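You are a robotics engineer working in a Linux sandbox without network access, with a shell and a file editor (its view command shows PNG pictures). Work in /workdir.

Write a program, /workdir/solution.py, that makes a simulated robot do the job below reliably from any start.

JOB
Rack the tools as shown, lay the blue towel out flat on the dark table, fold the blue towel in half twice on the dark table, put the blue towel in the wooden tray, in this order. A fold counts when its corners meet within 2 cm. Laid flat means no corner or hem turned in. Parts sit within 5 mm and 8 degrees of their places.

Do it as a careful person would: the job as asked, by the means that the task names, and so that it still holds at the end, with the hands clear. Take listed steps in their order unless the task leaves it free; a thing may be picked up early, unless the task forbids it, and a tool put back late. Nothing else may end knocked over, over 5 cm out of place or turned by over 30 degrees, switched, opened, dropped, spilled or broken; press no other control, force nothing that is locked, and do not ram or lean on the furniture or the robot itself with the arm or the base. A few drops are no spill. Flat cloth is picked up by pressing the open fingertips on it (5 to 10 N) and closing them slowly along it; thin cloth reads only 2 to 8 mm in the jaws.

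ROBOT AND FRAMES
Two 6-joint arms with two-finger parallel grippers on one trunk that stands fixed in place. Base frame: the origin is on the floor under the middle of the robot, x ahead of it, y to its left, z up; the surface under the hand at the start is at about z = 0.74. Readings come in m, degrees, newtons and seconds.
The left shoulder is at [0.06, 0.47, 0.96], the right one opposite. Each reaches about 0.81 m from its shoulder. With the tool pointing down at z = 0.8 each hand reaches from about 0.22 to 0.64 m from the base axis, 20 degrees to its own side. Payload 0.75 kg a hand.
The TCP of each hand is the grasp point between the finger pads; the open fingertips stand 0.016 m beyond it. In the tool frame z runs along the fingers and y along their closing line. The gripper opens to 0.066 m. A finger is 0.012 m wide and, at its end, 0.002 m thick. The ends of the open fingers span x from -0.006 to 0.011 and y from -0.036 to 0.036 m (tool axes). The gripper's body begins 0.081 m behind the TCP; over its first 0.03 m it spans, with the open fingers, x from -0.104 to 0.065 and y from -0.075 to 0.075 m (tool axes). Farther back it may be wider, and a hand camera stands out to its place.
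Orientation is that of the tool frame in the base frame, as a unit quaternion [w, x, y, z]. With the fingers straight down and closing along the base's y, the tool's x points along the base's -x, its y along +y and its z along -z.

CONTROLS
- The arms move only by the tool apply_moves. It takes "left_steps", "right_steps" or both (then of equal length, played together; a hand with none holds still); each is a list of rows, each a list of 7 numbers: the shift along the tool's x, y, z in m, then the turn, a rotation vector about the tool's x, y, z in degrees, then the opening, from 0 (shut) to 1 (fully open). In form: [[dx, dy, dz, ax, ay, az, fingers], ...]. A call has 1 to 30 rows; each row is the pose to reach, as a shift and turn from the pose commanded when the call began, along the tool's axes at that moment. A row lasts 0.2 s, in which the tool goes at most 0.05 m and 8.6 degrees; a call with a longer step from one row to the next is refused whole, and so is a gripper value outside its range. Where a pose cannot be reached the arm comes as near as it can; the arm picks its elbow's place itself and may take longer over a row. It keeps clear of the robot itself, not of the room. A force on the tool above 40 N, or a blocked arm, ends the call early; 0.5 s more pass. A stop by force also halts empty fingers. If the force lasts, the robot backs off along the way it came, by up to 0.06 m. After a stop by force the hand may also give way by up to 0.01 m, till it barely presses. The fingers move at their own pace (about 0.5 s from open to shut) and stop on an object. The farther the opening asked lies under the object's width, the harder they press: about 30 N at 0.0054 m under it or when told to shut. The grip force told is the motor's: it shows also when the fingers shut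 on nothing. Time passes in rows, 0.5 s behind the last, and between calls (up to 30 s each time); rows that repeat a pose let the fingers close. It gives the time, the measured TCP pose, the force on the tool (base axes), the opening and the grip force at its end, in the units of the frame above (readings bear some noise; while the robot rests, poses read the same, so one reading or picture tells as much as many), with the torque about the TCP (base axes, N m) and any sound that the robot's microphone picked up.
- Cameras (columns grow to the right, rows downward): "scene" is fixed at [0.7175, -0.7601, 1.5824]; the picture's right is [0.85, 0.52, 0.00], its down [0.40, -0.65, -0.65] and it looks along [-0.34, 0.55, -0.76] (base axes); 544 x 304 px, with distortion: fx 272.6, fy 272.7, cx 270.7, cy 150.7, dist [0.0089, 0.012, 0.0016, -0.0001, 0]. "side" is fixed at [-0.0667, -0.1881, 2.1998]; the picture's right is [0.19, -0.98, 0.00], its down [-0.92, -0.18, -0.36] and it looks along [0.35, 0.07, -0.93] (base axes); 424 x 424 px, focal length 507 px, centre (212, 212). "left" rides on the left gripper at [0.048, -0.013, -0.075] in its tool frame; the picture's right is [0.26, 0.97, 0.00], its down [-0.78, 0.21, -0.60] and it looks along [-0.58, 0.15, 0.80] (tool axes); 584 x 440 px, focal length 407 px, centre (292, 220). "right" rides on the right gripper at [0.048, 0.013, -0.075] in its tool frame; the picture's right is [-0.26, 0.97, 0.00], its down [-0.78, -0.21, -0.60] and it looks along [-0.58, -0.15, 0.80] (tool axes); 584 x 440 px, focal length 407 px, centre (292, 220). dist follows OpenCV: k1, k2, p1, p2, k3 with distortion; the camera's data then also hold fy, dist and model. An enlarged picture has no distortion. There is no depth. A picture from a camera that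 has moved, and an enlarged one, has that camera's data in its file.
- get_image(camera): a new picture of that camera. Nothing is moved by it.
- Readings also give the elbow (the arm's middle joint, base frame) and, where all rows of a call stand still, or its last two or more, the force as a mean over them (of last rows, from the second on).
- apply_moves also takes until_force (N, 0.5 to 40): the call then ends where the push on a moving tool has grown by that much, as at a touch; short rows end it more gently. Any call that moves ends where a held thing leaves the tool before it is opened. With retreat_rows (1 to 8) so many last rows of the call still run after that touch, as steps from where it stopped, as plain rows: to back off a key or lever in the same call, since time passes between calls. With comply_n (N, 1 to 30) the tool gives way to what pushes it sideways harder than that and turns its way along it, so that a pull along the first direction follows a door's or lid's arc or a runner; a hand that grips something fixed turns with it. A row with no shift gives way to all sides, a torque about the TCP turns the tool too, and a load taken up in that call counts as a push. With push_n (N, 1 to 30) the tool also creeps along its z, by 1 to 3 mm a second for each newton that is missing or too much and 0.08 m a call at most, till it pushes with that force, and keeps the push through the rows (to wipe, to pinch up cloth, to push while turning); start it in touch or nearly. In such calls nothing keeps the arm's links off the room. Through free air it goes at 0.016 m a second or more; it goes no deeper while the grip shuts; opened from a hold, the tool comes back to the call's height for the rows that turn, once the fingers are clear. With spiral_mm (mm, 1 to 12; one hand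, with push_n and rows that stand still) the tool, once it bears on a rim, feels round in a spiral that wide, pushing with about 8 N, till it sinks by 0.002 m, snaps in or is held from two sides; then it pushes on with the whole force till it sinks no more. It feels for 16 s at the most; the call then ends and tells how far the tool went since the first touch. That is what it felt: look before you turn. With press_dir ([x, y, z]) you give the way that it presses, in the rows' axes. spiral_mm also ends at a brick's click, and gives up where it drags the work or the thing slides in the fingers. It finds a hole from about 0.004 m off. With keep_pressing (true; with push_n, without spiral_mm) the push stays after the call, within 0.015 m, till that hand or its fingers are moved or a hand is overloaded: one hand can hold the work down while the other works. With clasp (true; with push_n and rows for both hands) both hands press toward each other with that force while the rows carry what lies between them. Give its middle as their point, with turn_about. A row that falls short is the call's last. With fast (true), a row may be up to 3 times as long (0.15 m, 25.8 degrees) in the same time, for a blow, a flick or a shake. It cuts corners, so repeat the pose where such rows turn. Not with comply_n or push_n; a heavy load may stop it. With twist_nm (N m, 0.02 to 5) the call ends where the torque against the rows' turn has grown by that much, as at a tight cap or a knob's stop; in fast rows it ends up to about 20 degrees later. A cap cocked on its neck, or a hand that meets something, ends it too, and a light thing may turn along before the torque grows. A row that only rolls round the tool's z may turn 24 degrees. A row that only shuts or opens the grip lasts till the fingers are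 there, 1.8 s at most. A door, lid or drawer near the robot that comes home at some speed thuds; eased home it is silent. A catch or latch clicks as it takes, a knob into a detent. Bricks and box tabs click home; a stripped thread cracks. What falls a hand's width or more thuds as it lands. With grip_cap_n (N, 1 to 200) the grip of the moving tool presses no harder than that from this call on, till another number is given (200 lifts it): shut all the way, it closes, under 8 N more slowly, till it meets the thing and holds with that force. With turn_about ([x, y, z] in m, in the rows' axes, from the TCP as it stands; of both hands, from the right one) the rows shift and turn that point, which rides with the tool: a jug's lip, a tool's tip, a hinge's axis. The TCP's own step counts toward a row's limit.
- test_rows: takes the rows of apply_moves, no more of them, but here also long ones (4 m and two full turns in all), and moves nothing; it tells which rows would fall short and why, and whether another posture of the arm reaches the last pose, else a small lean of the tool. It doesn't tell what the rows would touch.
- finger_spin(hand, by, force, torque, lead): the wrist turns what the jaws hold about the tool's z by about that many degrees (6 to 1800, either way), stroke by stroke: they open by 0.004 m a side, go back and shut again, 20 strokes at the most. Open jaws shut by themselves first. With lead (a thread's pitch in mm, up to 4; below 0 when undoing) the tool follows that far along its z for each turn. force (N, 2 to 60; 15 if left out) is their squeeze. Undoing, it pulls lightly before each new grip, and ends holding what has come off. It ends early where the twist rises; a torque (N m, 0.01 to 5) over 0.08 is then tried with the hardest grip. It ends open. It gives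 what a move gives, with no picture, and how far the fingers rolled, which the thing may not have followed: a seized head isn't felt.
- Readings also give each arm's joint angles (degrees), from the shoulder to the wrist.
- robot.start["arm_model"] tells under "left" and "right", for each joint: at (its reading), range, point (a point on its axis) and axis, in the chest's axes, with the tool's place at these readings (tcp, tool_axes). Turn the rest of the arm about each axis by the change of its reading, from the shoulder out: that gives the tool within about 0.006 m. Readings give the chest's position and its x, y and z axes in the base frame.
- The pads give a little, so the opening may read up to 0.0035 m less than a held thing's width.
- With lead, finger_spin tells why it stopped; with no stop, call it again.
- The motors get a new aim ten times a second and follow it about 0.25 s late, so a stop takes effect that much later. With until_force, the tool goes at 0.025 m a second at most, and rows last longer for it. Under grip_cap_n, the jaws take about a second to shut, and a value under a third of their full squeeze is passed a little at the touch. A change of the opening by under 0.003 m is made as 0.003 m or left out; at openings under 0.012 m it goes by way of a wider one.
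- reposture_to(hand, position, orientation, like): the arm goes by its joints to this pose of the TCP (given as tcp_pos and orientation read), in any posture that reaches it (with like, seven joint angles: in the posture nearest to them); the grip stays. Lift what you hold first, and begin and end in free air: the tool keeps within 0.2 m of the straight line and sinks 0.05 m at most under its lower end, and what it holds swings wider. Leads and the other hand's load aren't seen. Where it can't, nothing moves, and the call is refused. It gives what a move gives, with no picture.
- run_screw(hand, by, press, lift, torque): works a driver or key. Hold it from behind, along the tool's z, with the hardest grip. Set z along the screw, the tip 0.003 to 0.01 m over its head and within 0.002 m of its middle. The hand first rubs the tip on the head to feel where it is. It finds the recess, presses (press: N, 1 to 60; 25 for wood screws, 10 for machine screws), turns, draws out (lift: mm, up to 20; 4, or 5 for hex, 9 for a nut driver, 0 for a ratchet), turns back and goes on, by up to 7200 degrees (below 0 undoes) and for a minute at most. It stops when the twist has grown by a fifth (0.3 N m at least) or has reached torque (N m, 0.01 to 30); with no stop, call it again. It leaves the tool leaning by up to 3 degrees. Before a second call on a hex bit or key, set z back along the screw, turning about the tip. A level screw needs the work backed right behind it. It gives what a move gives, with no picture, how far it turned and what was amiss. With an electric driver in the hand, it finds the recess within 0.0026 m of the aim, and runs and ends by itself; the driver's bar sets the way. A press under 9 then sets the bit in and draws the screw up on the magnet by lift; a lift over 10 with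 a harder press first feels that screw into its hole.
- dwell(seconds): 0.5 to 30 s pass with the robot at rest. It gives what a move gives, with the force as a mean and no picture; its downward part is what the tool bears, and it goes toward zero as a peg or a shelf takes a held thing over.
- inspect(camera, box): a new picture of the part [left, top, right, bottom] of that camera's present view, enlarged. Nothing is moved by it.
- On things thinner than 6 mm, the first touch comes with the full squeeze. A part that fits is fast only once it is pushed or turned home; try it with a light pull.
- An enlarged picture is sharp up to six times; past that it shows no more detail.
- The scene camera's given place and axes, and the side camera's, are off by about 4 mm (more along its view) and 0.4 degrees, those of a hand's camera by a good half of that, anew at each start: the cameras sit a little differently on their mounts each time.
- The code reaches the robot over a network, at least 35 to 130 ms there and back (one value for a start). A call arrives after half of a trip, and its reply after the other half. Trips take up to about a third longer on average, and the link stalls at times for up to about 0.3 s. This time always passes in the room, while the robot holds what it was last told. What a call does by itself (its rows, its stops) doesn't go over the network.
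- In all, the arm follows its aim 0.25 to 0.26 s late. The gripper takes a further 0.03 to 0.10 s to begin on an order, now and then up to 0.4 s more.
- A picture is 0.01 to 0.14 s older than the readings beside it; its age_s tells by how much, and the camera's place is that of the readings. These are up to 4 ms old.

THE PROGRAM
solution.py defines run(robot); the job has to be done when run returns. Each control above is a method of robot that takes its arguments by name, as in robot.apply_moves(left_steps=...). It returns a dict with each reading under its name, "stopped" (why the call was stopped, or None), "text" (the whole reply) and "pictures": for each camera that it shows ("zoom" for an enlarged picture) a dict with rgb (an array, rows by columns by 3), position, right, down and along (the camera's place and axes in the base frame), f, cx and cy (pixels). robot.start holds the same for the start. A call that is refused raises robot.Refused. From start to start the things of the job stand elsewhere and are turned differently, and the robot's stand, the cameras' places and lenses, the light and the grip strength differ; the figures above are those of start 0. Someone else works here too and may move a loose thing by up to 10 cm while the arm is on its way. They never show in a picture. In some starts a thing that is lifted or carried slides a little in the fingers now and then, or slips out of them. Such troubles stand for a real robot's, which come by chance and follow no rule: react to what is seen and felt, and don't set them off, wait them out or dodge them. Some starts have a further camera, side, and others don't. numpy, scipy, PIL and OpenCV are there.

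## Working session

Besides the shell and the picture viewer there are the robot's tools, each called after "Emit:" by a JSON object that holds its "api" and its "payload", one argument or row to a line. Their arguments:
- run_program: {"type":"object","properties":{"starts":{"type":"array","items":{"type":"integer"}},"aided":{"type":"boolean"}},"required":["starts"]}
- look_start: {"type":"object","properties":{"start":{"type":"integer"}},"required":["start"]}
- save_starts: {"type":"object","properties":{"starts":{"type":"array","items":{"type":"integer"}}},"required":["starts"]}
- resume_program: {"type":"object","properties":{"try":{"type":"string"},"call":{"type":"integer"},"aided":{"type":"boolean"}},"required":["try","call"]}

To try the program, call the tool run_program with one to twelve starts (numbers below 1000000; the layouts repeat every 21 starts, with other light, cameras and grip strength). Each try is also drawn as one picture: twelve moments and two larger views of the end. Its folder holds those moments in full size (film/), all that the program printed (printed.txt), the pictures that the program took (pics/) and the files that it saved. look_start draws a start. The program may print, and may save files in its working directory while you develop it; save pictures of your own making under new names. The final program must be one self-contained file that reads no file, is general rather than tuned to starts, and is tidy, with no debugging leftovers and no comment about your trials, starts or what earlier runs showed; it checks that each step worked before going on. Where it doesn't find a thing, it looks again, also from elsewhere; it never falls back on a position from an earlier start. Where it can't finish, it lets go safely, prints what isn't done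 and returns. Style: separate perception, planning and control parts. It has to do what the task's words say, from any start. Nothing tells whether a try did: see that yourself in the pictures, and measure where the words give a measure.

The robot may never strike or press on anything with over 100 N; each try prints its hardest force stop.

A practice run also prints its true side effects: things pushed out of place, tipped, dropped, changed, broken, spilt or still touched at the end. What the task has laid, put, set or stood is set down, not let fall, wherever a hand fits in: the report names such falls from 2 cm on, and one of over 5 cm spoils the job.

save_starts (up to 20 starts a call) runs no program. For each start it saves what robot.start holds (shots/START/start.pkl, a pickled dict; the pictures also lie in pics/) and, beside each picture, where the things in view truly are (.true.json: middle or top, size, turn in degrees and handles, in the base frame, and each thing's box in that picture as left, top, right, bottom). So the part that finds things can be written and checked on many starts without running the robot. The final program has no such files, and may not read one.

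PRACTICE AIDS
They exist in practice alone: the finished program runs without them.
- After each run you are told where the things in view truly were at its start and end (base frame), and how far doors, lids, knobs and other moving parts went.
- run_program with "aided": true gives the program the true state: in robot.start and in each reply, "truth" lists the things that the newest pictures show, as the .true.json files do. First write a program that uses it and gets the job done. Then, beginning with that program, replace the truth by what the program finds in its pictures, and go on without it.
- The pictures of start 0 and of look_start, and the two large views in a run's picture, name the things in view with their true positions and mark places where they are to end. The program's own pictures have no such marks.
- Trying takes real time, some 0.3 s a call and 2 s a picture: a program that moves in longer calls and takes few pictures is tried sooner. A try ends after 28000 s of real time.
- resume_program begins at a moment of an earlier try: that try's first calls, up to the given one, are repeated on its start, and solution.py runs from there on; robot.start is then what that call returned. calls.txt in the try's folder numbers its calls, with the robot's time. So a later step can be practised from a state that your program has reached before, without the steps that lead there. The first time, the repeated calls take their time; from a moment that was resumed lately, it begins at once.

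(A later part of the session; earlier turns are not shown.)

```bash
cd /workdir && cat tools/o.sh; cat tools/r.sh; cat exp/dev.py exp/dev2.py exp/dev3.py
```

```text
#!/bin/bash
for r in "$@"; do echo "== $r"; grep -v -E "pressed|matches|^  File|^    |hung${X:+|$X}" /workdir/runs/$r/o.txt | sed -E 's/array\(//g; s/np.float[0-9]+//g; s/ +/ /g; s/([0-9]\.[0-9]{3})[0-9]+/\1/g; s/ pos \[[^]]*\] lag \[[^]]*\]//; s/(place|inward|long_edge|flaw)=//g; s/Corner//g; s/\[ /[/g; s/[(),]//g; s/0\.([0-9])/.\1/g; s/ 74[012]\]/]/g; s/^\[([0-9]+) [0-9]+s\] pinched/~/; s/right/R/g; s/left/L/g' | cut -c1-${W:-170} | awk '/^~/{printf "%s ",$0;next}{print}'; done
#!/bin/bash
# r.sh run [grep -v pattern]
grep -v -E "seek|matches${2:+|$2}" /workdir/runs/$1/o.txt | sed -E 's/ +/ /g; s/\[ /[/g; s/ \]/]/g; s/([0-9]\.[0-9]{3})[0-9]+/\1/g; s/\. / /g; s/\.\]/]/g; s/^\[([0-9]+) [0-9]+s\]/\1/; s/est-true/e/; s/-0 /0 /g; s/\b0\.([0-9])/.\1/g' | cut -c1-${W:-150}
import pickle, time, os, sys, traceback
np.set_printoptions(precision=4,suppress=True,linewidth=200)
class Spy:
    def __init__(s,robot):
        s.r=robot;s.start=robot.start;s.Refused=robot.Refused;s.truth={};s.body=None
        if robot.start.get('t',1)>0:
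            z=pickle.load(open('/workdir/cal/start%s.pkl'%hashlib_key(robot),'rb')) if os.path.exists('/workdir/cal/start%s.pkl'%hashlib_key(robot)) else pickle.load(open('/workdir/shots/%s/start.pkl'%hashlib_key(robot),'rb'))
            s.start={**z,**robot.start,'pictures':z['pictures'],'arm_model':z['arm_model']}
        elif int(hashlib_key(robot))>39: pickle.dump(dict(robot.start),open('/workdir/cal/start%s.pkl'%hashlib_key(robot),'wb'))
        s.f=open('log.stream','wb');s.n=0;s.t=robot.start.get('t',0);s.rec('start',{},s.start,0)
    def rec(s,name,k,r,w):
        d=dict(r);d['pictures']={c:{a:(cv2.imencode('.png',v)[1] if a=='rgb' else v) for a,v in p.items()} for c,p in r.get('pictures',{}).items()};d['wall']=w
        if s.body: d['errors']={h:m.errors.copy() for h,m in s.body.models.items()}
        for t in r.get('truth') or []: s.truth[t['name']+('T' if 'top' in t else '')]=t
        s.t=r.get('t',s.t)
        pickle.dump((name,k,d),s.f);s.f.flush()
    def __getattr__(s,name):
        def f(**k):
            if s.t>globals().get('TMAX',1e9): raise SystemExit('time cap')
            t=time.time();r=getattr(s.r,name)(**k);s.n+=1;s.rec(name,k,r,time.time()-t)
            ex={a:b for a,b in r.items() if not a.startswith(('left_','right_','chest','truth','text','pictures','taken','stops so','stopped in')) and 'joints allow' not in a and a!='t' and b}
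            if ex: note('   !',ex)
            return r
        return f
_F=None;SPY=None
def note(*a):
    global _F
    if _F is None: _F=open('o.txt','w')
    print(f'[{SPY.n} {SPY.t:.0f}s]' if SPY else '',*a,file=_F,flush=True)
def show(b,h,tag=''):
    a=b.arms[h];note(tag,h,'pos',(a.pose.p*1e3).round(1),'lag',((a.pose.p-a.aim.p)*1e3).round(1),'F',a.force.round(1),'w',a.width,b.reply[h+'_finger_force'])
def run(robot):
    global SPY
    SPY=Spy(robot);t=time.time();c=time.process_time()
    try: main(SPY)
    except SystemExit as e: note(e)
    except BaseException: note(traceback.format_exc());print(traceback.format_exc()[-200:])
    print('wall %.0f cpu %.0f'%(time.time()-t,time.process_time()-c))
def boot(robot):
    b=Body(robot);robot.body=b;cv2.setNumThreads(1)
    f='/workdir/cal/%s.pkl'%hashlib_key(robot)
    if robot.start['t']>0:
        for h,e in pickle.load(open(f,'rb')).items(): b.models[h].errors=e
        for h in HANDS:
            b.arms[h].command_known=False
            if b.arms[h].width<.015: b.arms[h].grip=0
        return b,None
    if os.path.exists(f) and not globals().get('SURVEY_ALWAYS'):
        for h,e in pickle.load(open(f,'rb')).items(): b.models[h].errors=e
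        return b,None
    views,m=survey(b);note('matches',m,*[b.models[h].errors.round(3) for h in HANDS])
    pickle.dump({h:b.models[h].errors for h in HANDS},open(f,'wb'))
    return b,views
def hashlib_key(robot): return os.path.basename(os.getcwd()).split('start')[1].split('_')[0]
def true_room(b,robot):
    import sys;sys.path.insert(0,'/workdir/tools');from lay import things
    T=things(int(hashlib_key(robot))%21);T.update(things(int(hashlib_key(robot))%21+21) if int(hashlib_key(robot))%21<19 else {})
    for n,t in T.items():
        if 'size' in t and 'centre' in t:
            s=t['size'];b.room.solids[n]=[Solid(t['centre'],t['foot_top_z'][1],(0,0),0,s[0]/2) if s[0]==s[1] else Solid(t['centre'],t['foot_top_z'][1],(s[0]/2,s[1]/2),t['yaw'])]
    return T
def corners(robot): return ' '.join(str(c) for c in (np.array(robot.truth['blue towel']['own_corners'])*1000).round().astype(int))+' open %s'%robot.truth['blue towel']['lies_open'] if 'blue towel' in robot.truth else ''
def plan_pinch(pl,*a,**k):
    c=pinch_choices(pl,*a,**k);return (0,c[0]) if c else None
def tc(robot,k=None):
    c=np.array(robot.truth['blue towel']['own_corners']);return c if k is None else c[k]
def snap(b,h,tag=''):
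    b.look(h);note(tag,'w %.4f'%b.arms[h].width,'F',b.arms[h].force.round(0),'tip',(b.arms[h].fingertip*1e3).round(0),corners(b.robot))
def ramp(b,grips,step=.005,hold=0):
    n=max(int(np.ceil(max(abs(b.arms[h].grip-g) for h,g in grips.items())/step)),1)
    qv=np.outer(np.arange(n+hold)%2,np.eye(6)[5])*0.8
    b.play({h:b.arms[h].command+qv for h in grips},{h:np.append(np.linspace(b.arms[h].grip,g,n+1)[1:],[g]*hold) for h,g in grips.items()})
def down(b,h,place,closing,opening,depth=-.005,slack=10):
    f=plan_pinch(b.planners[h],place,direction(closing),slack=slack,other=False);t=b.models[h].forward(f[1].posture)
    b.travel({h:b.models[h].inverse(raised(t,.06))},hold=1,grips={h:opening},gap=.015)
    for z in (.025,.008,depth): b.settle({h:raised(t,z)})
    return t
def move(b,h,d,speed=.06,**k):
    a=b.arms[h].aim;b.shift({h:Pose(a.p+np.array(d),a.R)},speed,1,**k)
def variant():
    import fcntl
    with open('/workdir/exp/counter','r+') as f:
        fcntl.flock(f,fcntl.LOCK_EX);n=int(f.read() or 0);f.seek(0);f.write(str(n+1));f.truncate()
    note('variant',n);print('variant',n);return n
def remove(b,T,name,to,h='left'):
    t=T[name];c=np.array(t['centre']);b.room.solids.pop(name)
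    f=plan_pinch(b.planners[h],c[:2],direction(0.),slack=90.,z=c[2]-.005,other=False);p=b.models[h].forward(f[1].posture)
    b.travel({h:b.models[h].inverse(raised(p,.09))},hold=1,grips={h:.066},gap=.015);b.settle({h:p});b.set_grips({h:0.});b.lift([h],.15)
    q=Pose(at_height(to,p.p[2]+.01),p.R);b.travel({h:b.models[h].inverse(raised(q,.12))},gap=.01);b.settle({h:q});b.set_grips({h:.066});b.lift([h],.15)
def shove(b,T,name,d,h='left'):
    t=T[name];c=np.array(t['centre']);b.room.solids.pop(name)
    f=plan_pinch(b.planners[h],c[:2],direction(0.),slack=90.,z=t['foot_top_z'][1],other=False);p=b.models[h].forward(f[1].posture)
    b.travel({h:b.models[h].inverse(raised(p,.05))},hold=1,grips={h:.02},gap=.015);b.settle({h:raised(p,.01)});b.settle({h:raised(p,-.006)});move(b,h,d);b.lift([h],.1)
def edge_pinch(b,W,h,edge,way,d=.036,out=.012,L=5.,F=8.,an=1):
    a=b.arms[h];op=d+out
    f=plan_pinch(b.planners[h],edge+(d-op/2)*way,way,slack=0.,other=False);t=b.models[h].forward(f[1].posture);s=f[1].inner;W.inner[h]=s
    t=raised(tool_at(t.p+t.R@FINGERTIP,t.R@turn(0,-s*L)),op/2*abs(np.sin(np.radians(L)))-.002)
    b.travel({h:b.models[h].inverse(raised(t,.035))},hold=1,grips={h:op},gap=.005)
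    for z in (.01,-.001): b.settle({h:raised(t,z)})
    b.press([h],F,4);l0=s*np.degrees(np.arcsin(a.pose.R[2,1]));b.look(h)
    W.work_fingers([h],np.append(np.linspace(op,0,9)[1:],[0.]*3),F,an,grip_cap_n=15);b.look(h)
    note('edge %.1f/%.0f'%(a.width*1e3,a.squeeze),'lean %.1f'%l0,'tip',(a.fingertip*1e3).round(),'off %.0f'%((a.fingertip[:2]-edge)@way*1e3),corners(b.robot))
VAR={}
def spread_of(robot):
    c=tc(robot);return 'D01 %.0f D23 %.0f D03 %.0f D12 %.0f max %.0f'%(*[1e3*length(c[i]-c[j]) for i,j in ((0,1),(2,3),(0,3),(1,2))],1e3*length(c[:,None]-c).max())
def tray_of(T):
    t=T['wooden tray'];return Rectangle(np.array(t['centre'][:2]),turn(2,t['yaw'])[:2,:2].T,0)
NAMES={'stand':'tool stand','shaker':'small shaker','strainer':'strainer top','jigger':'copper jigger','muddler':'walnut muddler','spoon':'short bar spoon','cap':'shaker cap','tray':'wooden tray','leaflet':'leaflet'}
def miss(b,h,t,tag=''):
    a=b.arms[h];note('  miss',((a.pose.p-t.p)*1e3).round(1),to_rotvec(a.pose.R@t.R.T).round(1),'F',a.force.round(0),tag)
def told(b,name,pose):
    t=b.robot.truth.get(NAMES[name])
    if not t: return ''
    mid=pose.p+pose.R@(UP*(SHAFT_Z-.001 if name=='spoon' else t['size'][2]/2 if name=='stand' else SHAPES[name].height/2))
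    return 'est-true %s tilt %.1f/%s'%(((mid-t['centre'])*1e3).round(1),np.degrees(np.arccos(min(pose.R[2,2],1))),t.get('tilt'))
def seated(b,name):
    T=b.robot.truth;t=T.get(NAMES[name]);s=T.get('tool stand')
    if not(t and s): return ''
    d=(np.array(t['centre'])-s['centre'])@turn(2,s['yaw']);w=HOLES['shaker'][:2] if name in STACK else HOLES[name][:2] if name in HOLES else (0,FORK_Y)
    return '%s foot %.3f tilt %s%s'%(((d[:2]-w)*1e3).round(1),t['foot_top_z'][0],t.get('tilt'),' yaw %.0f'%wrap(t['yaw']-s['yaw']) if name=='spoon' else '')
def true_wall(b):
    import sys;sys.path.insert(0,'/workdir/tools');from lay import things
    b.room.wall_y=things(int(hashlib_key(None))%21)['dark tableT']['top'][1]+.74
def offset(b,name):
    T=b.robot.truth;t=T.get(NAMES[name]);s=T.get(NAMES[PARTS[name].support])
    if PARTS[name].support=='stand' or not(t and s): return seated(b,name)
    return '%s foot %.3f tilt %s/%s'%(((np.array(t['centre'])-s['centre'])[:2]*1e3).round(1),t['foot_top_z'][0],t.get('tilt'),s.get('tilt'))
def foot_off(b,name):
    T=b.robot.truth;t=T.get(NAMES[name]);s=T.get(NAMES[PARTS[name].support])
    if not(t and s): return ''
    c=np.array(s['centre'])+(turn(2,s['yaw'])@at_height(HOLES[name][:2],0) if name in HOLES else 0)
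    return 'TRUE %s tilt %s'%(((np.array(t['centre'])-c)[:2]*1e3).round(1),t.get('tilt'))
```

```bash
cd /workdir && for s in 47 77 89 98; do echo "== $s"; grep -E "MAP|hung|dipped|down|edge|pulled|LOST|hems|tip|stretch" runs/045_start$s/o.txt | cut -c1-220; done
```

```text
== 47
[4 6s] MAP area 0.253 misfit 0.0747 [0.2734 0.1388] [np.float64(0.6), np.float64(3.0), np.float64(2.4)] [ 679 -314  741] [ 740 -245  741] [ 662 -233  786] [ 547 -405  742] open 0.23
[20 43s] tip Corner(place=array([0.3848, 0.043 ]), inward=array([ 0.5454, -0.8382]), long_edge=array([ 0.9855, -0.1699]), flaw=np.float64(0.5525209713341589)) 0.3671003242557964 [399  -2 742] [384  44 745] [ 500 -126  75
[33 68s] hung [ 212  136 1035] [ 231  139 1014] [ 199  -29 1029] [ 250 -184 1015] open 0.37
[36 71s] dipped [192 138 912] [211 141 891] [181 -27 907] [ 229 -184  887] open 0.38
[40 78s] down [498 138 766] [511 146 741] [499 -17 777] [ 523 -173  741] open 0.42 [array([512., 136.]), array([ 512., -185.])]
[50 94s] MAP area 0.499 misfit 0.1103 [0.3777 0.1914] [np.float64(3.3), np.float64(0.5), np.float64(1.8), np.float64(2.4), np.float64(3.2), np.float64(2.4)] [502 147 748] [517 170 741] [484 -15 768] [ 522 -173  741] open
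[50 94s] hems [(np.float64(0.2947214716405999), [(array([0.3966, 0.129 ]), np.float64(0.47422854427587846)), (array([ 0.47  , -0.1564]), 2.0)])]
[61 110s] stretch 0.2514687388334295 0.011010955765500985 0.3107363114273286
[63 112s] hung [530 103 958] [493 119 911] [511 -52 978] [ 512 -193  947] open 0.23
[68 119s] edge [277 108 747] [318 130 743] [247 -56 760] [ 251 -205  741] open 0.39 [array([234.,  98., 761.]), array([ 241., -154.,  767.])]
    note('MAP area %.3f misfit %.4f' % (towel.area / TOWEL_LONG / TOWEL_SHORT, towel.misfit(towel.rectangle().size)), towel.rectangle().size, [round(c.flaw, 1) for c in towel.corners()], corners(self.body.robot))  #DEV
== 77
[12 24s] MAP area 0.241 misfit 0.0527 [0.2233 0.1531] [np.float64(3.3), np.float64(1.3), np.float64(1.9), np.float64(2.3)] [ 630 -317  744] [ 729 -297  741] [ 647 -232  798] [ 505 -258  741] open 0.23
[29 65s] tip Corner(place=array([0.4202, 0.0707]), inward=array([ 0.5408, -0.8411]), long_edge=array([ 0.9808, -0.1949]), flaw=np.float64(0.3105387280160988)) 0.29890156518422706 [443  21 741] [426  72 741] [ 604 -149  7
[51 116s] tip Corner(place=array([0.5007, 0.1358]), inward=array([ 0.1468, -0.9892]), long_edge=array([ 0.5545, -0.8322]), flaw=np.float64(2.121894022028314)) 0.30271213943123204 [498 -94 758] [ 634 -140  746] [429  10 7
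[59 132s] MAP area 0.402 misfit 0.0822 [0.3757 0.1706] [np.float64(2.2), np.float64(1.3), np.float64(0.7), np.float64(1.2), np.float64(2.0)] [ 505 -102  751] [ 656 -207  753] [429  10 741] [500 135 741] open 0.38
[59 132s] hems [(np.float64(0.32290675620807513), [(array([0.423 , 0.0098]), np.float64(0.7036788423277267)), (array([ 0.6596, -0.2099]), 2.0)])]
[70 149s] stretch 0.2754543063851652 0.025408073666624065 0.292139476510466
[71 150s] stretch 0.2862142034862632 0.010759897101097982 0.292139476510466
[73 153s] hung [412 -47 822] [511 -67 958] [467 245 929] [492 288 888] open 0.26
[78 160s] edge [319 -96 756] [228 -77 740] [181 237 737] [345 261 742] open 0.46 [array([242., 224., 759.]), array([234., -63., 756.])]
    note('MAP area %.3f misfit %.4f' % (towel.area / TOWEL_LONG / TOWEL_SHORT, towel.misfit(towel.rectangle().size)), towel.rectangle().size, [round(c.flaw, 1) for c in towel.corners()], corners(self.body.robot))  #DEV
== 89
[4 6s] MAP area 0.254 misfit 0.0749 [0.2742 0.1388] [np.float64(2.7), np.float64(0.5)] [ 679 -314  741] [ 740 -245  741] [ 662 -233  786] [ 547 -405  742] open 0.23
[22 44s] tip Corner(place=array([ 0.31  , -0.0593]), inward=array([ 0.7943, -0.6075]), long_edge=array([0.9929, 0.1192]), flaw=np.float64(2.334336758907374)) 0.3651824007158443 [356 -57 745] [310 -58 745] [533 -57 757] [
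[32 61s] stretch 0.325656709295515 0.004103380138603729 0.33005432045375643
[36 70s] hung [ 228  122 1021] [ 237  141 1003] [ 315 -116  852] [ 235 -207 1017] open 0.29
[39 74s] dipped [207 123 897] [216 142 879] [ 288 -108  742] [ 215 -205  891] open 0.28
[43 80s] down [504 119 755] [512 150 741] [355 -83 741] [ 513 -202  742] open 0.44 [array([511., 131.]), array([ 512., -189.])]
[52 96s] MAP area 0.488 misfit 0.0963 [0.3466 0.2155] [np.float64(1.4), np.float64(1.4), np.float64(0.4), np.float64(1.1), np.float64(1.8)] [516 131 759] [517 159 741] [353 -77 741] [ 500 -210  741] open 0.46
[52 96s] hems [(np.float64(0.35107169471076977), [(array([0.5901, 0.1247]), np.float64(1.413228279660148)), (array([ 0.5012, -0.2149]), 2.0)]), (np.float64(0.3863644241528423), [(array([0.482, 0.171]), np.float64(1.38062
[65 117s] hung [ 240  120 1027] [ 248  150 1008] [ 242 -126  803] [ 213 -207 1018] open 0.26
[67 120s] dipped [239 122 904] [246 151 885] [ 240 -125  679] [ 211 -206  894] open 0.26
[71 126s] down [507 120 760] [506 148 741] [ 277 -118  744] [ 467 -205  750] open 0.54 [array([479., 124.]), array([ 477., -184.])]
[83 153s] MAP area 0.630 misfit 0.0875 [0.3652 0.2398] [np.float64(0.6), np.float64(2.4), np.float64(0.4), np.float64(1.3), np.float64(3.8)] [512 130 748] [512 149 741] [ 275 -114  746] [ 453 -205  762] open 0.58
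[83 153s] hems [(np.float64(0.34936412723515275), [(array([0.5748, 0.1141]), np.float64(0.6238804085318951)), (array([ 0.485 , -0.2235]), 2.0)]), (np.float64(0.3465475407846926), [(array([ 0.2718, -0.1154]), np.float64(0
[96 173s] hung [564 176 915] [498 109 983] [ 493 -191  980] [ 533 -148  778] open 0.19
[101 180s] edge [328 162 741] [224 114 757] [ 225 -193  747] [ 452 -137  749] open 0.66 [array([233., 114., 758.]), array([ 236., -170.,  764.])]
    note('MAP area %.3f misfit %.4f' % (towel.area / TOWEL_LONG / TOWEL_SHORT, towel.misfit(towel.rectangle().size)), towel.rectangle().size, [round(c.flaw, 1) for c in towel.corners()], corners(self.body.robot))  #DEV
== 98
[12 24s] MAP area 0.241 misfit 0.0534 [0.2235 0.1534] [np.float64(3.3), np.float64(1.3), np.float64(2.0), np.float64(2.3), np.float64(1.7)] [ 630 -317  744] [ 729 -297  741] [ 647 -232  798] [ 505 -258  741] open 0.23
[30 70s] tip Corner(place=array([0.3695, 0.0388]), inward=array([ 0.755 , -0.6558]), long_edge=array([0.9982, 0.0607]), flaw=np.float64(0.4088705117761374)) 0.3133867782309531 [420 -37 755] [377  41 741] [522 -12 741] [ 
[53 123s] tip Corner(place=array([0.41  , 0.1395]), inward=array([ 0.1347, -0.9909]), long_edge=array([ 0.6601, -0.7512]), flaw=np.float64(1.2955250144423747)) 0.35637908024599296 [ 418 -110  784] [ 646 -124  747] [378  
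[63 140s] stretch 0.32144210995725764 0.0017705789545178208 0.33005432045375643
[68 156s] hung [213  -9 850] [ 253  -78 1007] [202 211 835] [ 229  264 1006] open 0.22
[71 159s] dipped [192 -12 727] [231 -81 883] [179 207 711] [207 263 881] open 0.22
[75 165s] down [360 -14 741] [525 -93 749] [332 207 741] [509 269 741] open 0.52 [array([512., 245.]), array([509., -79.])]
[86 184s] MAP area 0.589 misfit 0.1028 [0.394  0.2209] [np.float64(1.7), np.float64(1.4), np.float64(0.2), np.float64(0.8), np.float64(2.4)] [361 -14 741] [ 512 -117  743] [332 205 741] [511 275 745] open 0.55
[86 184s] hems [(np.float64(0.3834225294275465), [(array([0.3269, 0.202 ]), np.float64(0.234856577743204)), (array([ 0.5525, -0.108 ]), 2.0)]), (np.float64(0.3684819092295205), [(array([0.3269, 0.202 ]), np.float64(0.234
[99 203s] hung [436 -89 877] [513 -62 967] [ 507  251 1000] [469 249 814] open 0.25
[104 210s] edge [ 307 -113  741] [237 -68 744] [239 252 765] [373 239 741] open 0.56 [array([236., 227., 765.]), array([230., -62., 759.])]
    note('MAP area %.3f misfit %.4f' % (towel.area / TOWEL_LONG / TOWEL_SHORT, towel.misfit(towel.rectangle().size)), towel.rectangle().size, [round(c.flaw, 1) for c in towel.corners()], corners(self.body.robot))  #DEV
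```

```bash
cd /workdir; W=150 X='dipped|stretch|hems|variant|spot' tools/o.sh 045_start5 045_start14 045_start35 045_start68
```

```text
== 045_start5
[4 6s] MAP area .254 misfit .075 [.273 .139] [2.5 .6 3.6 2.4] [679 -314] [740 -245] [662 -233 786] [547 -405] open .23
~ R 3.0/16 [22 44s] tip [.318 -.023 ] [.764 -.644] [.993 .114] .618 .375 [352 -63 751] [315 -25 749] [494 -95 743] [653 -220 752] open .44
~ L 2.6/16 [43 80s] down [286 45 744] [521 150 744] [440 -123 746] [515 -204 744] open .56 [[513. 131.] [512. -190.]]
[55 106s] MAP area .629 misfit .158 [.346 .280] [.2 2.2 2.4 1.2 2.7] [286 45 744] [528 157] [439 -123 745] [508 -220] open .58
~ L 2.4/27 R 2.2/33 [73 132s] edge [221 124] [445 116] [446 -241] [228 -178 752] open .81 [[231. 108. 760.] [235. -165. 763.]]
[87 157s] MAP area .786 misfit .018 [.374 .220] [1.1 .4 .8 1.0 9.8] [238 115 659] [437 118] [445 -243] [229 -237 697] open .73
[93 169s] pulled {'L': [.107 .034 ] 'R': [.103 .026]} [[.100 .022 -.001] [.102 .029 -.000]]
[106 189s] MAP area 1.069 misfit .014 [.381 .280] [.3 .4 .4 .6] [264 148] [535 155] [543 -215] [274 -214] open 1.0
[106 189s] FLAT
[106 189s] {'along': .025}
[108 193s] stripe L -.004 .003
[109 193s] stripe R -.001 .003
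~ L 2.4/29 R 2.8/13 [126 219s] down [283 158 747] [287 157 744] [286 -216] [287 -208 743] open .49 [[404. 137.] [405. -197.]]
[139 242s] MAP area .550 misfit .010 [.386 .144] [.6 .3 .3 1.1] [283 158 747] [287 157 744] [286 -216] [287 -208 743] open .51
[139 242s] FOLD1 D01 5 D23 8 D03 366 D12 373 max 374
~ R 6.1/9 [146 254s] gathered [299 150 748] [302 149 745] [307 -207] [307 -198 743] open .48 D01 4 D23 9 D03 348 D12 356 max 357
[157 272s] down [285 -161 743] [284 -137 746] [284 -128] [292 -138] open .28 [[485. -98.]]
[164 282s] MAP area .302 misfit .020 [.197 .163] [1.2 .7 1.2 .8 2.7] [285 -161 743] [284 -137 746] [283 -128] [292 -138] open .29
[164 282s] FOLD2 D01 24 D23 13 D03 24 D12 10 max 33
[166 285s] corner [.515 -.093] [-.018 -.006]
~ R .0/3 ~ R .0/18 ~ R .0/1 [188 316s] Traceback most recent call last:
<run_path>.Slip

== 045_start14
[12 24s] MAP area .244 misfit .053 [.224 .153] [3.2 1.4 2.0 2.4 1.7] [631 -317 744] [729 -297] [647 -231 798] [505 -257] open .23
~ R 11.6/13 [29 66s] tip [.390 .050] [.73  -.683] [.998 .059] .257 .305 [458 11] [397 53] [598 -49] [653 -118 748] open .42
~ R 2.3/26 [51 118s] tip [.411 .166] [.281 -.959] [-.122 -.992] 2.282 .378 [491 -36] [647 -127 754] [371 -63] [415 171 746] open .42
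~ L 4.3/14 [72 161s] down [371 -17] [531 -97] [342 186] [522 258] open .47 [[512. 249.] [510. -86.]]
[81 178s] MAP area .509 misfit .098 [.387 .206] [.7 .3 2.4 1.6 2.9 4.0] [371 -16] [523 -108 746] [342 186] [527 278] open .48
~ L 2.6/16 R 2.9/16 [99 205s] edge [445 -109] [231 -61 769] [238 244 761] [440 260 744] open .78 [[237. 223. 762.] [235. -56. 759.]]
[114 230s] MAP area .804 misfit .023 [.385 .226] [2.1 .4 .3 .9 4.4 3.9] [448 -109] [253 -95 679] [247 233 661] [435 261 744] open .75
~ L 2.6/16 R 2.6/22 [132 257s] down [478 -93] [263 -101] [260 272] [468 269] open .85 [[479. 246.] [480. -77.]]
[148 284s] MAP area .948 misfit .010 [.382 .252 ] [.5 .3 .4 1.2] [472 -96] [263 -101] [260 272] [468 274] open .87
[154 298s] pulled {'L': [.049  .006] 'R': [.047 -.001]} [[.045 .002 .000] [.046 .004 .002]]
[164 313s] MAP area .945 misfit .010 [.382 .245] [.2 .0 .3 1.0] [515 -97] [309 -99] [304 273] [506 279] open .89
~ L 4.9/15 R 2.6/19 [181 339s] edge [428 -103] [236 -97] [238 265 763] [424 272] open .81 [[234. 246. 764.] [235. -80. 762.]]
[196 363s] MAP area .764 misfit .012 [.382 .203] [1.0 .4 .3 1.0 42.3 19.0] [421 -103] [259 -97 675] [247 269 680] [418 271] open .72
[202 375s] pulled {'L': [.116 .008 ] 'R': [.118 0. ]} [[.113 .003 .000] [.114 .007 .003]]
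[212 392s] MAP area 1.007 misfit .010 [.384 .262] [.3 .6 .3 .7] [536 -95] [296 -102] [292 271] [525 279] open .94
[212 392s] FLAT
[212 392s] {'along': .025}
[214 396s] stripe L -.005 .004
[215 396s] stripe R -.006 .004
~ L 2.6/25 R 2.9/9 [232 417s] down [279 -101 750] [308 -98 743] [307 275 743] [274 276 749] open .54 [[401. 255.] [406. -84.]]
[245 440s] MAP area .606 misfit .013 [.388 .163] [.6 .4 .4 .3 35.4] [278 -100 748] [307 -98 743] [307 275 743] [274 276 749] open .57
[245 440s] FOLD1 D01 29 D23 34 D03 376 D12 373 max 376
~ L 3.5/23 [252 453s] gathered [295 -93 747] [325 -88 743] [327 262 744] [293 267 748] open .53 D01 31 D23 35 D03 360 D12 350 max 360
[263 472s] down [282 74 746] [303 75 746] [313 91] [282 69] open .27 [[486. 31.]]
[270 483s] MAP area .305 misfit .018 [.212 .159] [.4 .3 1.8 .9 3.8 4.0] [282 74 747] [302 75 746] [313 91] [282 69] open .28
[270 483s] FOLD2 D01 20 D23 38 D03 8 D12 20 max 38
[273 492s] corner [.503 .038] [.007 -.002]
~ R 3.8/16 [279 500s] gathered [294 71 746] [317 71 745] [325 89] [295 66] open .27 D01 23 D23 38 D03 7 D12 20 max 38
[279 500s] way 127.980 389.686 71.401
[283 508s] tray '[532 -404 795] [526 -405 818] [560 -406 817] [549 -408 793] open .09' 'D01 24 D23 26 D03 18 D12 34 max 36'
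[285 510s] tray '[528 -400] [526 -404 760] [562 -409 760] [547 -400] open .1' 'D01 20 D23 26 D03 19 D12 36 max 40'
[287 512s] tray '[502 -388] [482 -374] [533 -387 745] [517 -382] open .12' 'D01 24 D23 17 D03 16 D12 53 max 53'
[289 514s] tray '[502 -386] [478 -382] [534 -393] [518 -384] open .23' 'D01 24 D23 18 D03 16 D12 57 max 57'
[291 516s] tray '[459 -363 778] [433 -353 762] [472 -343 779] [477 -364 775] open .27' 'D01 32 D23 22 D03 18 D12 44 max 47'
[300 528s] MAP area .329 misfit .021 [.198 .171] [.4 1.3 1.1 1.1] [429 -350 747] [403 -337 747] [449 -327 750] [449 -351 747] open .31
[300 528s] TRAY D01 29 D23 24 D03 20 D12 47 max 48
== 045_start35
[12 24s] MAP area .241 misfit .053 [.223 .152] [3.3 1.4 2.1 2.3 2.2] [630 -317 744] [729 -297] [647 -232 798] [505 -258] open .23
~ R 3.4/17 [30 62s] tip [.311 .013] [.930 -.366] [.337 -.941] .434 .354 [313 15 754] [421 34] [618 -133 750] [563 -79] open .41
~ R 2.5/18 [50 113s] tip [.333 .100] [.932 -.361] [.400 -.916] .425 .378 [639 -128] [473 -138] [340 105] [349 -17] open .43
~ L 2.5/18 [71 153s] down [523 -100] [305 6] [519 258 746] [350 155] open .56 [[514. 253.] [508. -87.]]
[80 176s] MAP area .622 misfit .140 [.427 .237 ] [2.3 .6 2.0 2.2 3.0 2.8] [514 -130] [306 6] [524 299] [351 155] open .59
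~ L 2.5/20 R 2.5/20 [96 201s] ! {'R hand out of reach approached as far as the arm can': "row 2 row 2: the arm would meet the robot's body; short by .006 m and .0 degrees
[97 201s] edge [448 -109] [244 -69 745] [230 231 743] [490 256] open .88 [[235. 228. 763.] [240. -58. 765.]]
[114 228s] MAP area .919 misfit .038 [.379 .267] [1.0 1.0 .4 .6 7.6 25.5 3.3] [448 -109] [242 -66 676] [234 285 723] [490 255] open .87
~ L 2.5/20 R 2.5/20 [132 256s] down [499 -92] [258 -89] [277 283] [494 259] open .85 [[477. 241.] [480. -74.]]
[146 278s] MAP area .937 misfit .027 [.394 .248] [1.0 .7 .9 1.9] [498 -92] [258 -89] [277 283] [514 244 745] open .86
[152 288s] pulled {'L': [.041 .022] 'R': [.052  .014]} [[.038 .015 .000] [.049 .017 .001]]
[164 306s] MAP area .945 misfit .016 [.381 .251] [.4 .4 .5 1.4] [546 -71] [308 -85] [303 285] [545 246 759] open .89
~ L 2.2/20 R 2.5/20 [181 330s] edge [454 -102 747] [232 -92] [235 263 747] [456 266 750] open .86 [[235. 240. 765.] [233. -73. 760.]]
[196 355s] MAP area .901 misfit .025 [.375 .243] [1.9 .4 .5 .8 7.2] [453 -101 747] [259 -83 682] [250 260 684] [455 266 750] open .87
[202 366s] pulled {'L': [.094  .008] 'R': [.097  .000]} [[.090 .002 -.000] [.094 .006 .002]]
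[214 384s] MAP area 1.075 misfit .008 [.379 .279 ] [.3 .3 .5 .5] [544 -99 745] [274 -99] [276 274] [543 271 750] open 1.0
[214 384s] FLAT
[214 384s] {'along': .038}
[216 388s] stripe L .004 -.004
[217 388s] stripe R .004 -.004
~ L 2.5/20 R 2.5/19 [234 409s] down [295 -100] [289 -99 743] [287 274 743] [288 274] open .49 [[404. 249.] [405. -81.]]
[244 425s] MAP area .540 misfit .006 [.379 .144 ] [.4 .3 .2 .8] [296 -100] [289 -99 744] [287 274 743] [288 274] open .52
[244 425s] FOLD1 D01 8 D23 2 D03 374 D12 373 max 374
~ L 4.2/20 [252 438s] gathered [312 -90] [305 -90 744] [304 261 743] [304 262] open .47 D01 8 D23 2 D03 352 D12 351 max 352
[263 456s] down [289 64] [291 87] [316 84 743] [291 61] open .25 [[484. 29.]]
[271 469s] MAP area .271 misfit .022 [.214 .135] [.3 .7 .4 1.8 2.3] [289 64] [291 87] [316 84] [290 61] open .26
[271 469s] FOLD2 D01 23 D23 35 D03 3 D12 25 max 35
[273 472s] corner [.512 .029] [-.005 .002]
~ R 5.3/16 [279 480s] gathered [302 58] [308 81] [328 79] [303 55] open .25 D01 24 D23 35 D03 3 D12 20 max 35
[279 480s] way 127.980 385.521 65.211
[283 488s] tray '[495 -424 819] [511 -407 824] [554 -380 813] [526 -405 802] open .12' 'D01 24 D23 39 D03 40 D12 52 max 74'
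[285 490s] tray '[494 -422 758] [510 -405 762] [551 -377 752] [525 -403] open .11' 'D01 24 D23 38 D03 40 D12 51 max 73'
[287 492s] tray '[451 -394] [476 -369 744] [545 -372] [485 -386] open .15' 'D01 35 D23 62 D03 35 D12 69 max 97'
[289 494s] tray '[446 -400] [478 -370] [552 -378 744] [490 -396] open .22' 'D01 44 D23 65 D03 44 D12 74 max 108'
[291 496s] tray '[409 -370 774] [432 -352 747] [497 -347 765] [462 -367 773] open .31' 'D01 40 D23 41 D03 53 D12 68 max 91'
[300 508s] MAP area .335 misfit .038 [.207 .188] [2.1 1.5 1.3 4.3 1.4] [379 -352 747] [407 -328 747] [467 -319 754] [430 -351 747] open .31
[300 508s] TRAY D01 37 D23 49 D03 51 D12 61 max 94
== 045_start68
[4 6s] MAP area .252 misfit .075 [.273 .139] [.4 3.1 3.5 2.4] [679 -314] [740 -245] [662 -233 786] [547 -405] open .23
~ R 2.3/31 [22 43s] tip [.315 -.079] [.991  -.134] [.787 -.616] 1.946 .353 [378 -40 743] [313 -77 746] [561 -58 747] [652 -242] open .41
~ R 3.0/31 [42 93s] tip [.463 .033] [.148 -.988] [.840 -.541] .804 .312 [464 -215] [651 -221] [464 37] [520 0] open .37
~ R .3/1 ~ R 2.6/16 [71 160s] tip [.450 .114] [.275 -.961] [.631 -.775] 2.301 .386 [447 121 748] [426 -111] [634 -216] [444 -115 763] open .42
~ L 2.3/32 [92 202s] down [492 156 754] [328 58] [496 -217] [306 -103] open .54 [[513. 138.] [507. -204.]]
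[101 222s] MAP area .579 misfit .126 [.426 .217] [2.3 2.5 .4] [522 191 756] [328 59] [487 -237 748] [307 -102] open .56
~ L 2.6/18 R 6.3/12 [119 247s] edge [434 142 746] [224 112] [222 -183 761] [365 -209 744] open .66 [[234. 95. 763.] [235. -157. 763.]]
[130 265s] MAP area .658 misfit .039 [.368 .204] [1.5 .5 21.7 5.8 1.5] [431 139 745] [243 128 654] [236 -168 621] [364 -214] open .63
[136 277s] pulled {'L': [.110 .002] 'R': [.14  -.005]} [[.108 -.006 .000] [.138  -.000 -.000]]
[146 293s] MAP area 1.047 misfit .031 [.375 .280] [.4 .4 5.2 9.5] [535 142 744] [262 138] [262 -229 748] [501 -224] open .97
[152 303s] pulled {'L': [.02  .014] 'R': [.04  .006]} [[.014 .005 .001] [.037 .011 -0. ]]
[167 325s] MAP area 1.050 misfit .026 [.376 .278] [.3 .3 2.4 .3] [545 157 744] [272 134] [295 -232 748] [541 -216] open .98
[167 325s] FLAT
[167 325s] {'side': .013}
[169 329s] stripe L .003 -.003
[170 329s] stripe R .000 -.003
~ L 2.6/16 R 2.6/16 [187 350s] down [282 157] [278 153] [286 -221 745] [288 -219] open .48 [[402. 136.] [404. -195.]]
[198 367s] MAP area .541 misfit .010 [.387 .144] [.4 1.0 .3 .8] [282 157] [277 153] [286 -221 745] [288 -219] open .51
[198 367s] FOLD1 D01 6 D23 5 D03 376 D12 374 max 378
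~ R 4.0/16 [205 378s] gathered [298 149] [293 145] [306 -210 745] [307 -208] open .48 D01 6 D23 5 D03 357 D12 355 max 359
[216 395s] down [281 -135] [285 -159] [298 -154] [284 -119] open .26 [[484. -98.]]
[223 405s] MAP area .288 misfit .016 [.205 .149] [.4 .4 .6 1.5 2.5] [280 -135] [285 -160] [298 -154] [283 -119] open .27
[223 405s] FOLD2 D01 25 D23 38 D03 16 D12 14 max 41
[225 409s] corner [.508 -.089] [-.002 -.001]
~ R 3.0/24 [231 416s] gathered [283 -130] [287 -153] [299 -151] [288 -114] open .26 D01 23 D23 39 D03 17 D12 12 max 39
[231 416s] way -51.019 -42.120 24.920
[235 424s] tray '[216 -189 829] [200 -180 837] [209 -213 831] [234 -197 832] open .1' 'D01 20 D23 30 D03 20 D12 35 max 38'
[237 425s] tray '[219 -189 765] [202 -180 772] [212 -215 767] [237 -196 768] open .11' 'D01 20 D23 31 D03 20 D12 37 max 39'
[239 427s] tray '[259 -246] [245 -245 747] [249 -267 744] [277 -250] open .1' 'D01 15 D23 33 D03 18 D12 23 max 33'
[241 429s] tray '[249 -211] [237 -216 739] [251 -236] [290 -230] open .17' 'D01 13 D23 39 D03 45 D12 24 max 55'
[243 431s] tray '[269 -243 764] [263 -250 766] [269 -264 769] [300 -244 769] open .25' 'D01 9 D23 37 D03 31 D12 16 max 38'
[252 442s] MAP area .293 misfit .010 [.202 .148] [.7 .5 .5 .7] [306 -271 747] [300 -277 748] [303 -291 747] [334 -273 748] open .26
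[252 442s] TRAY D01 9 D23 36 D03 28 D12 14 max 36
```

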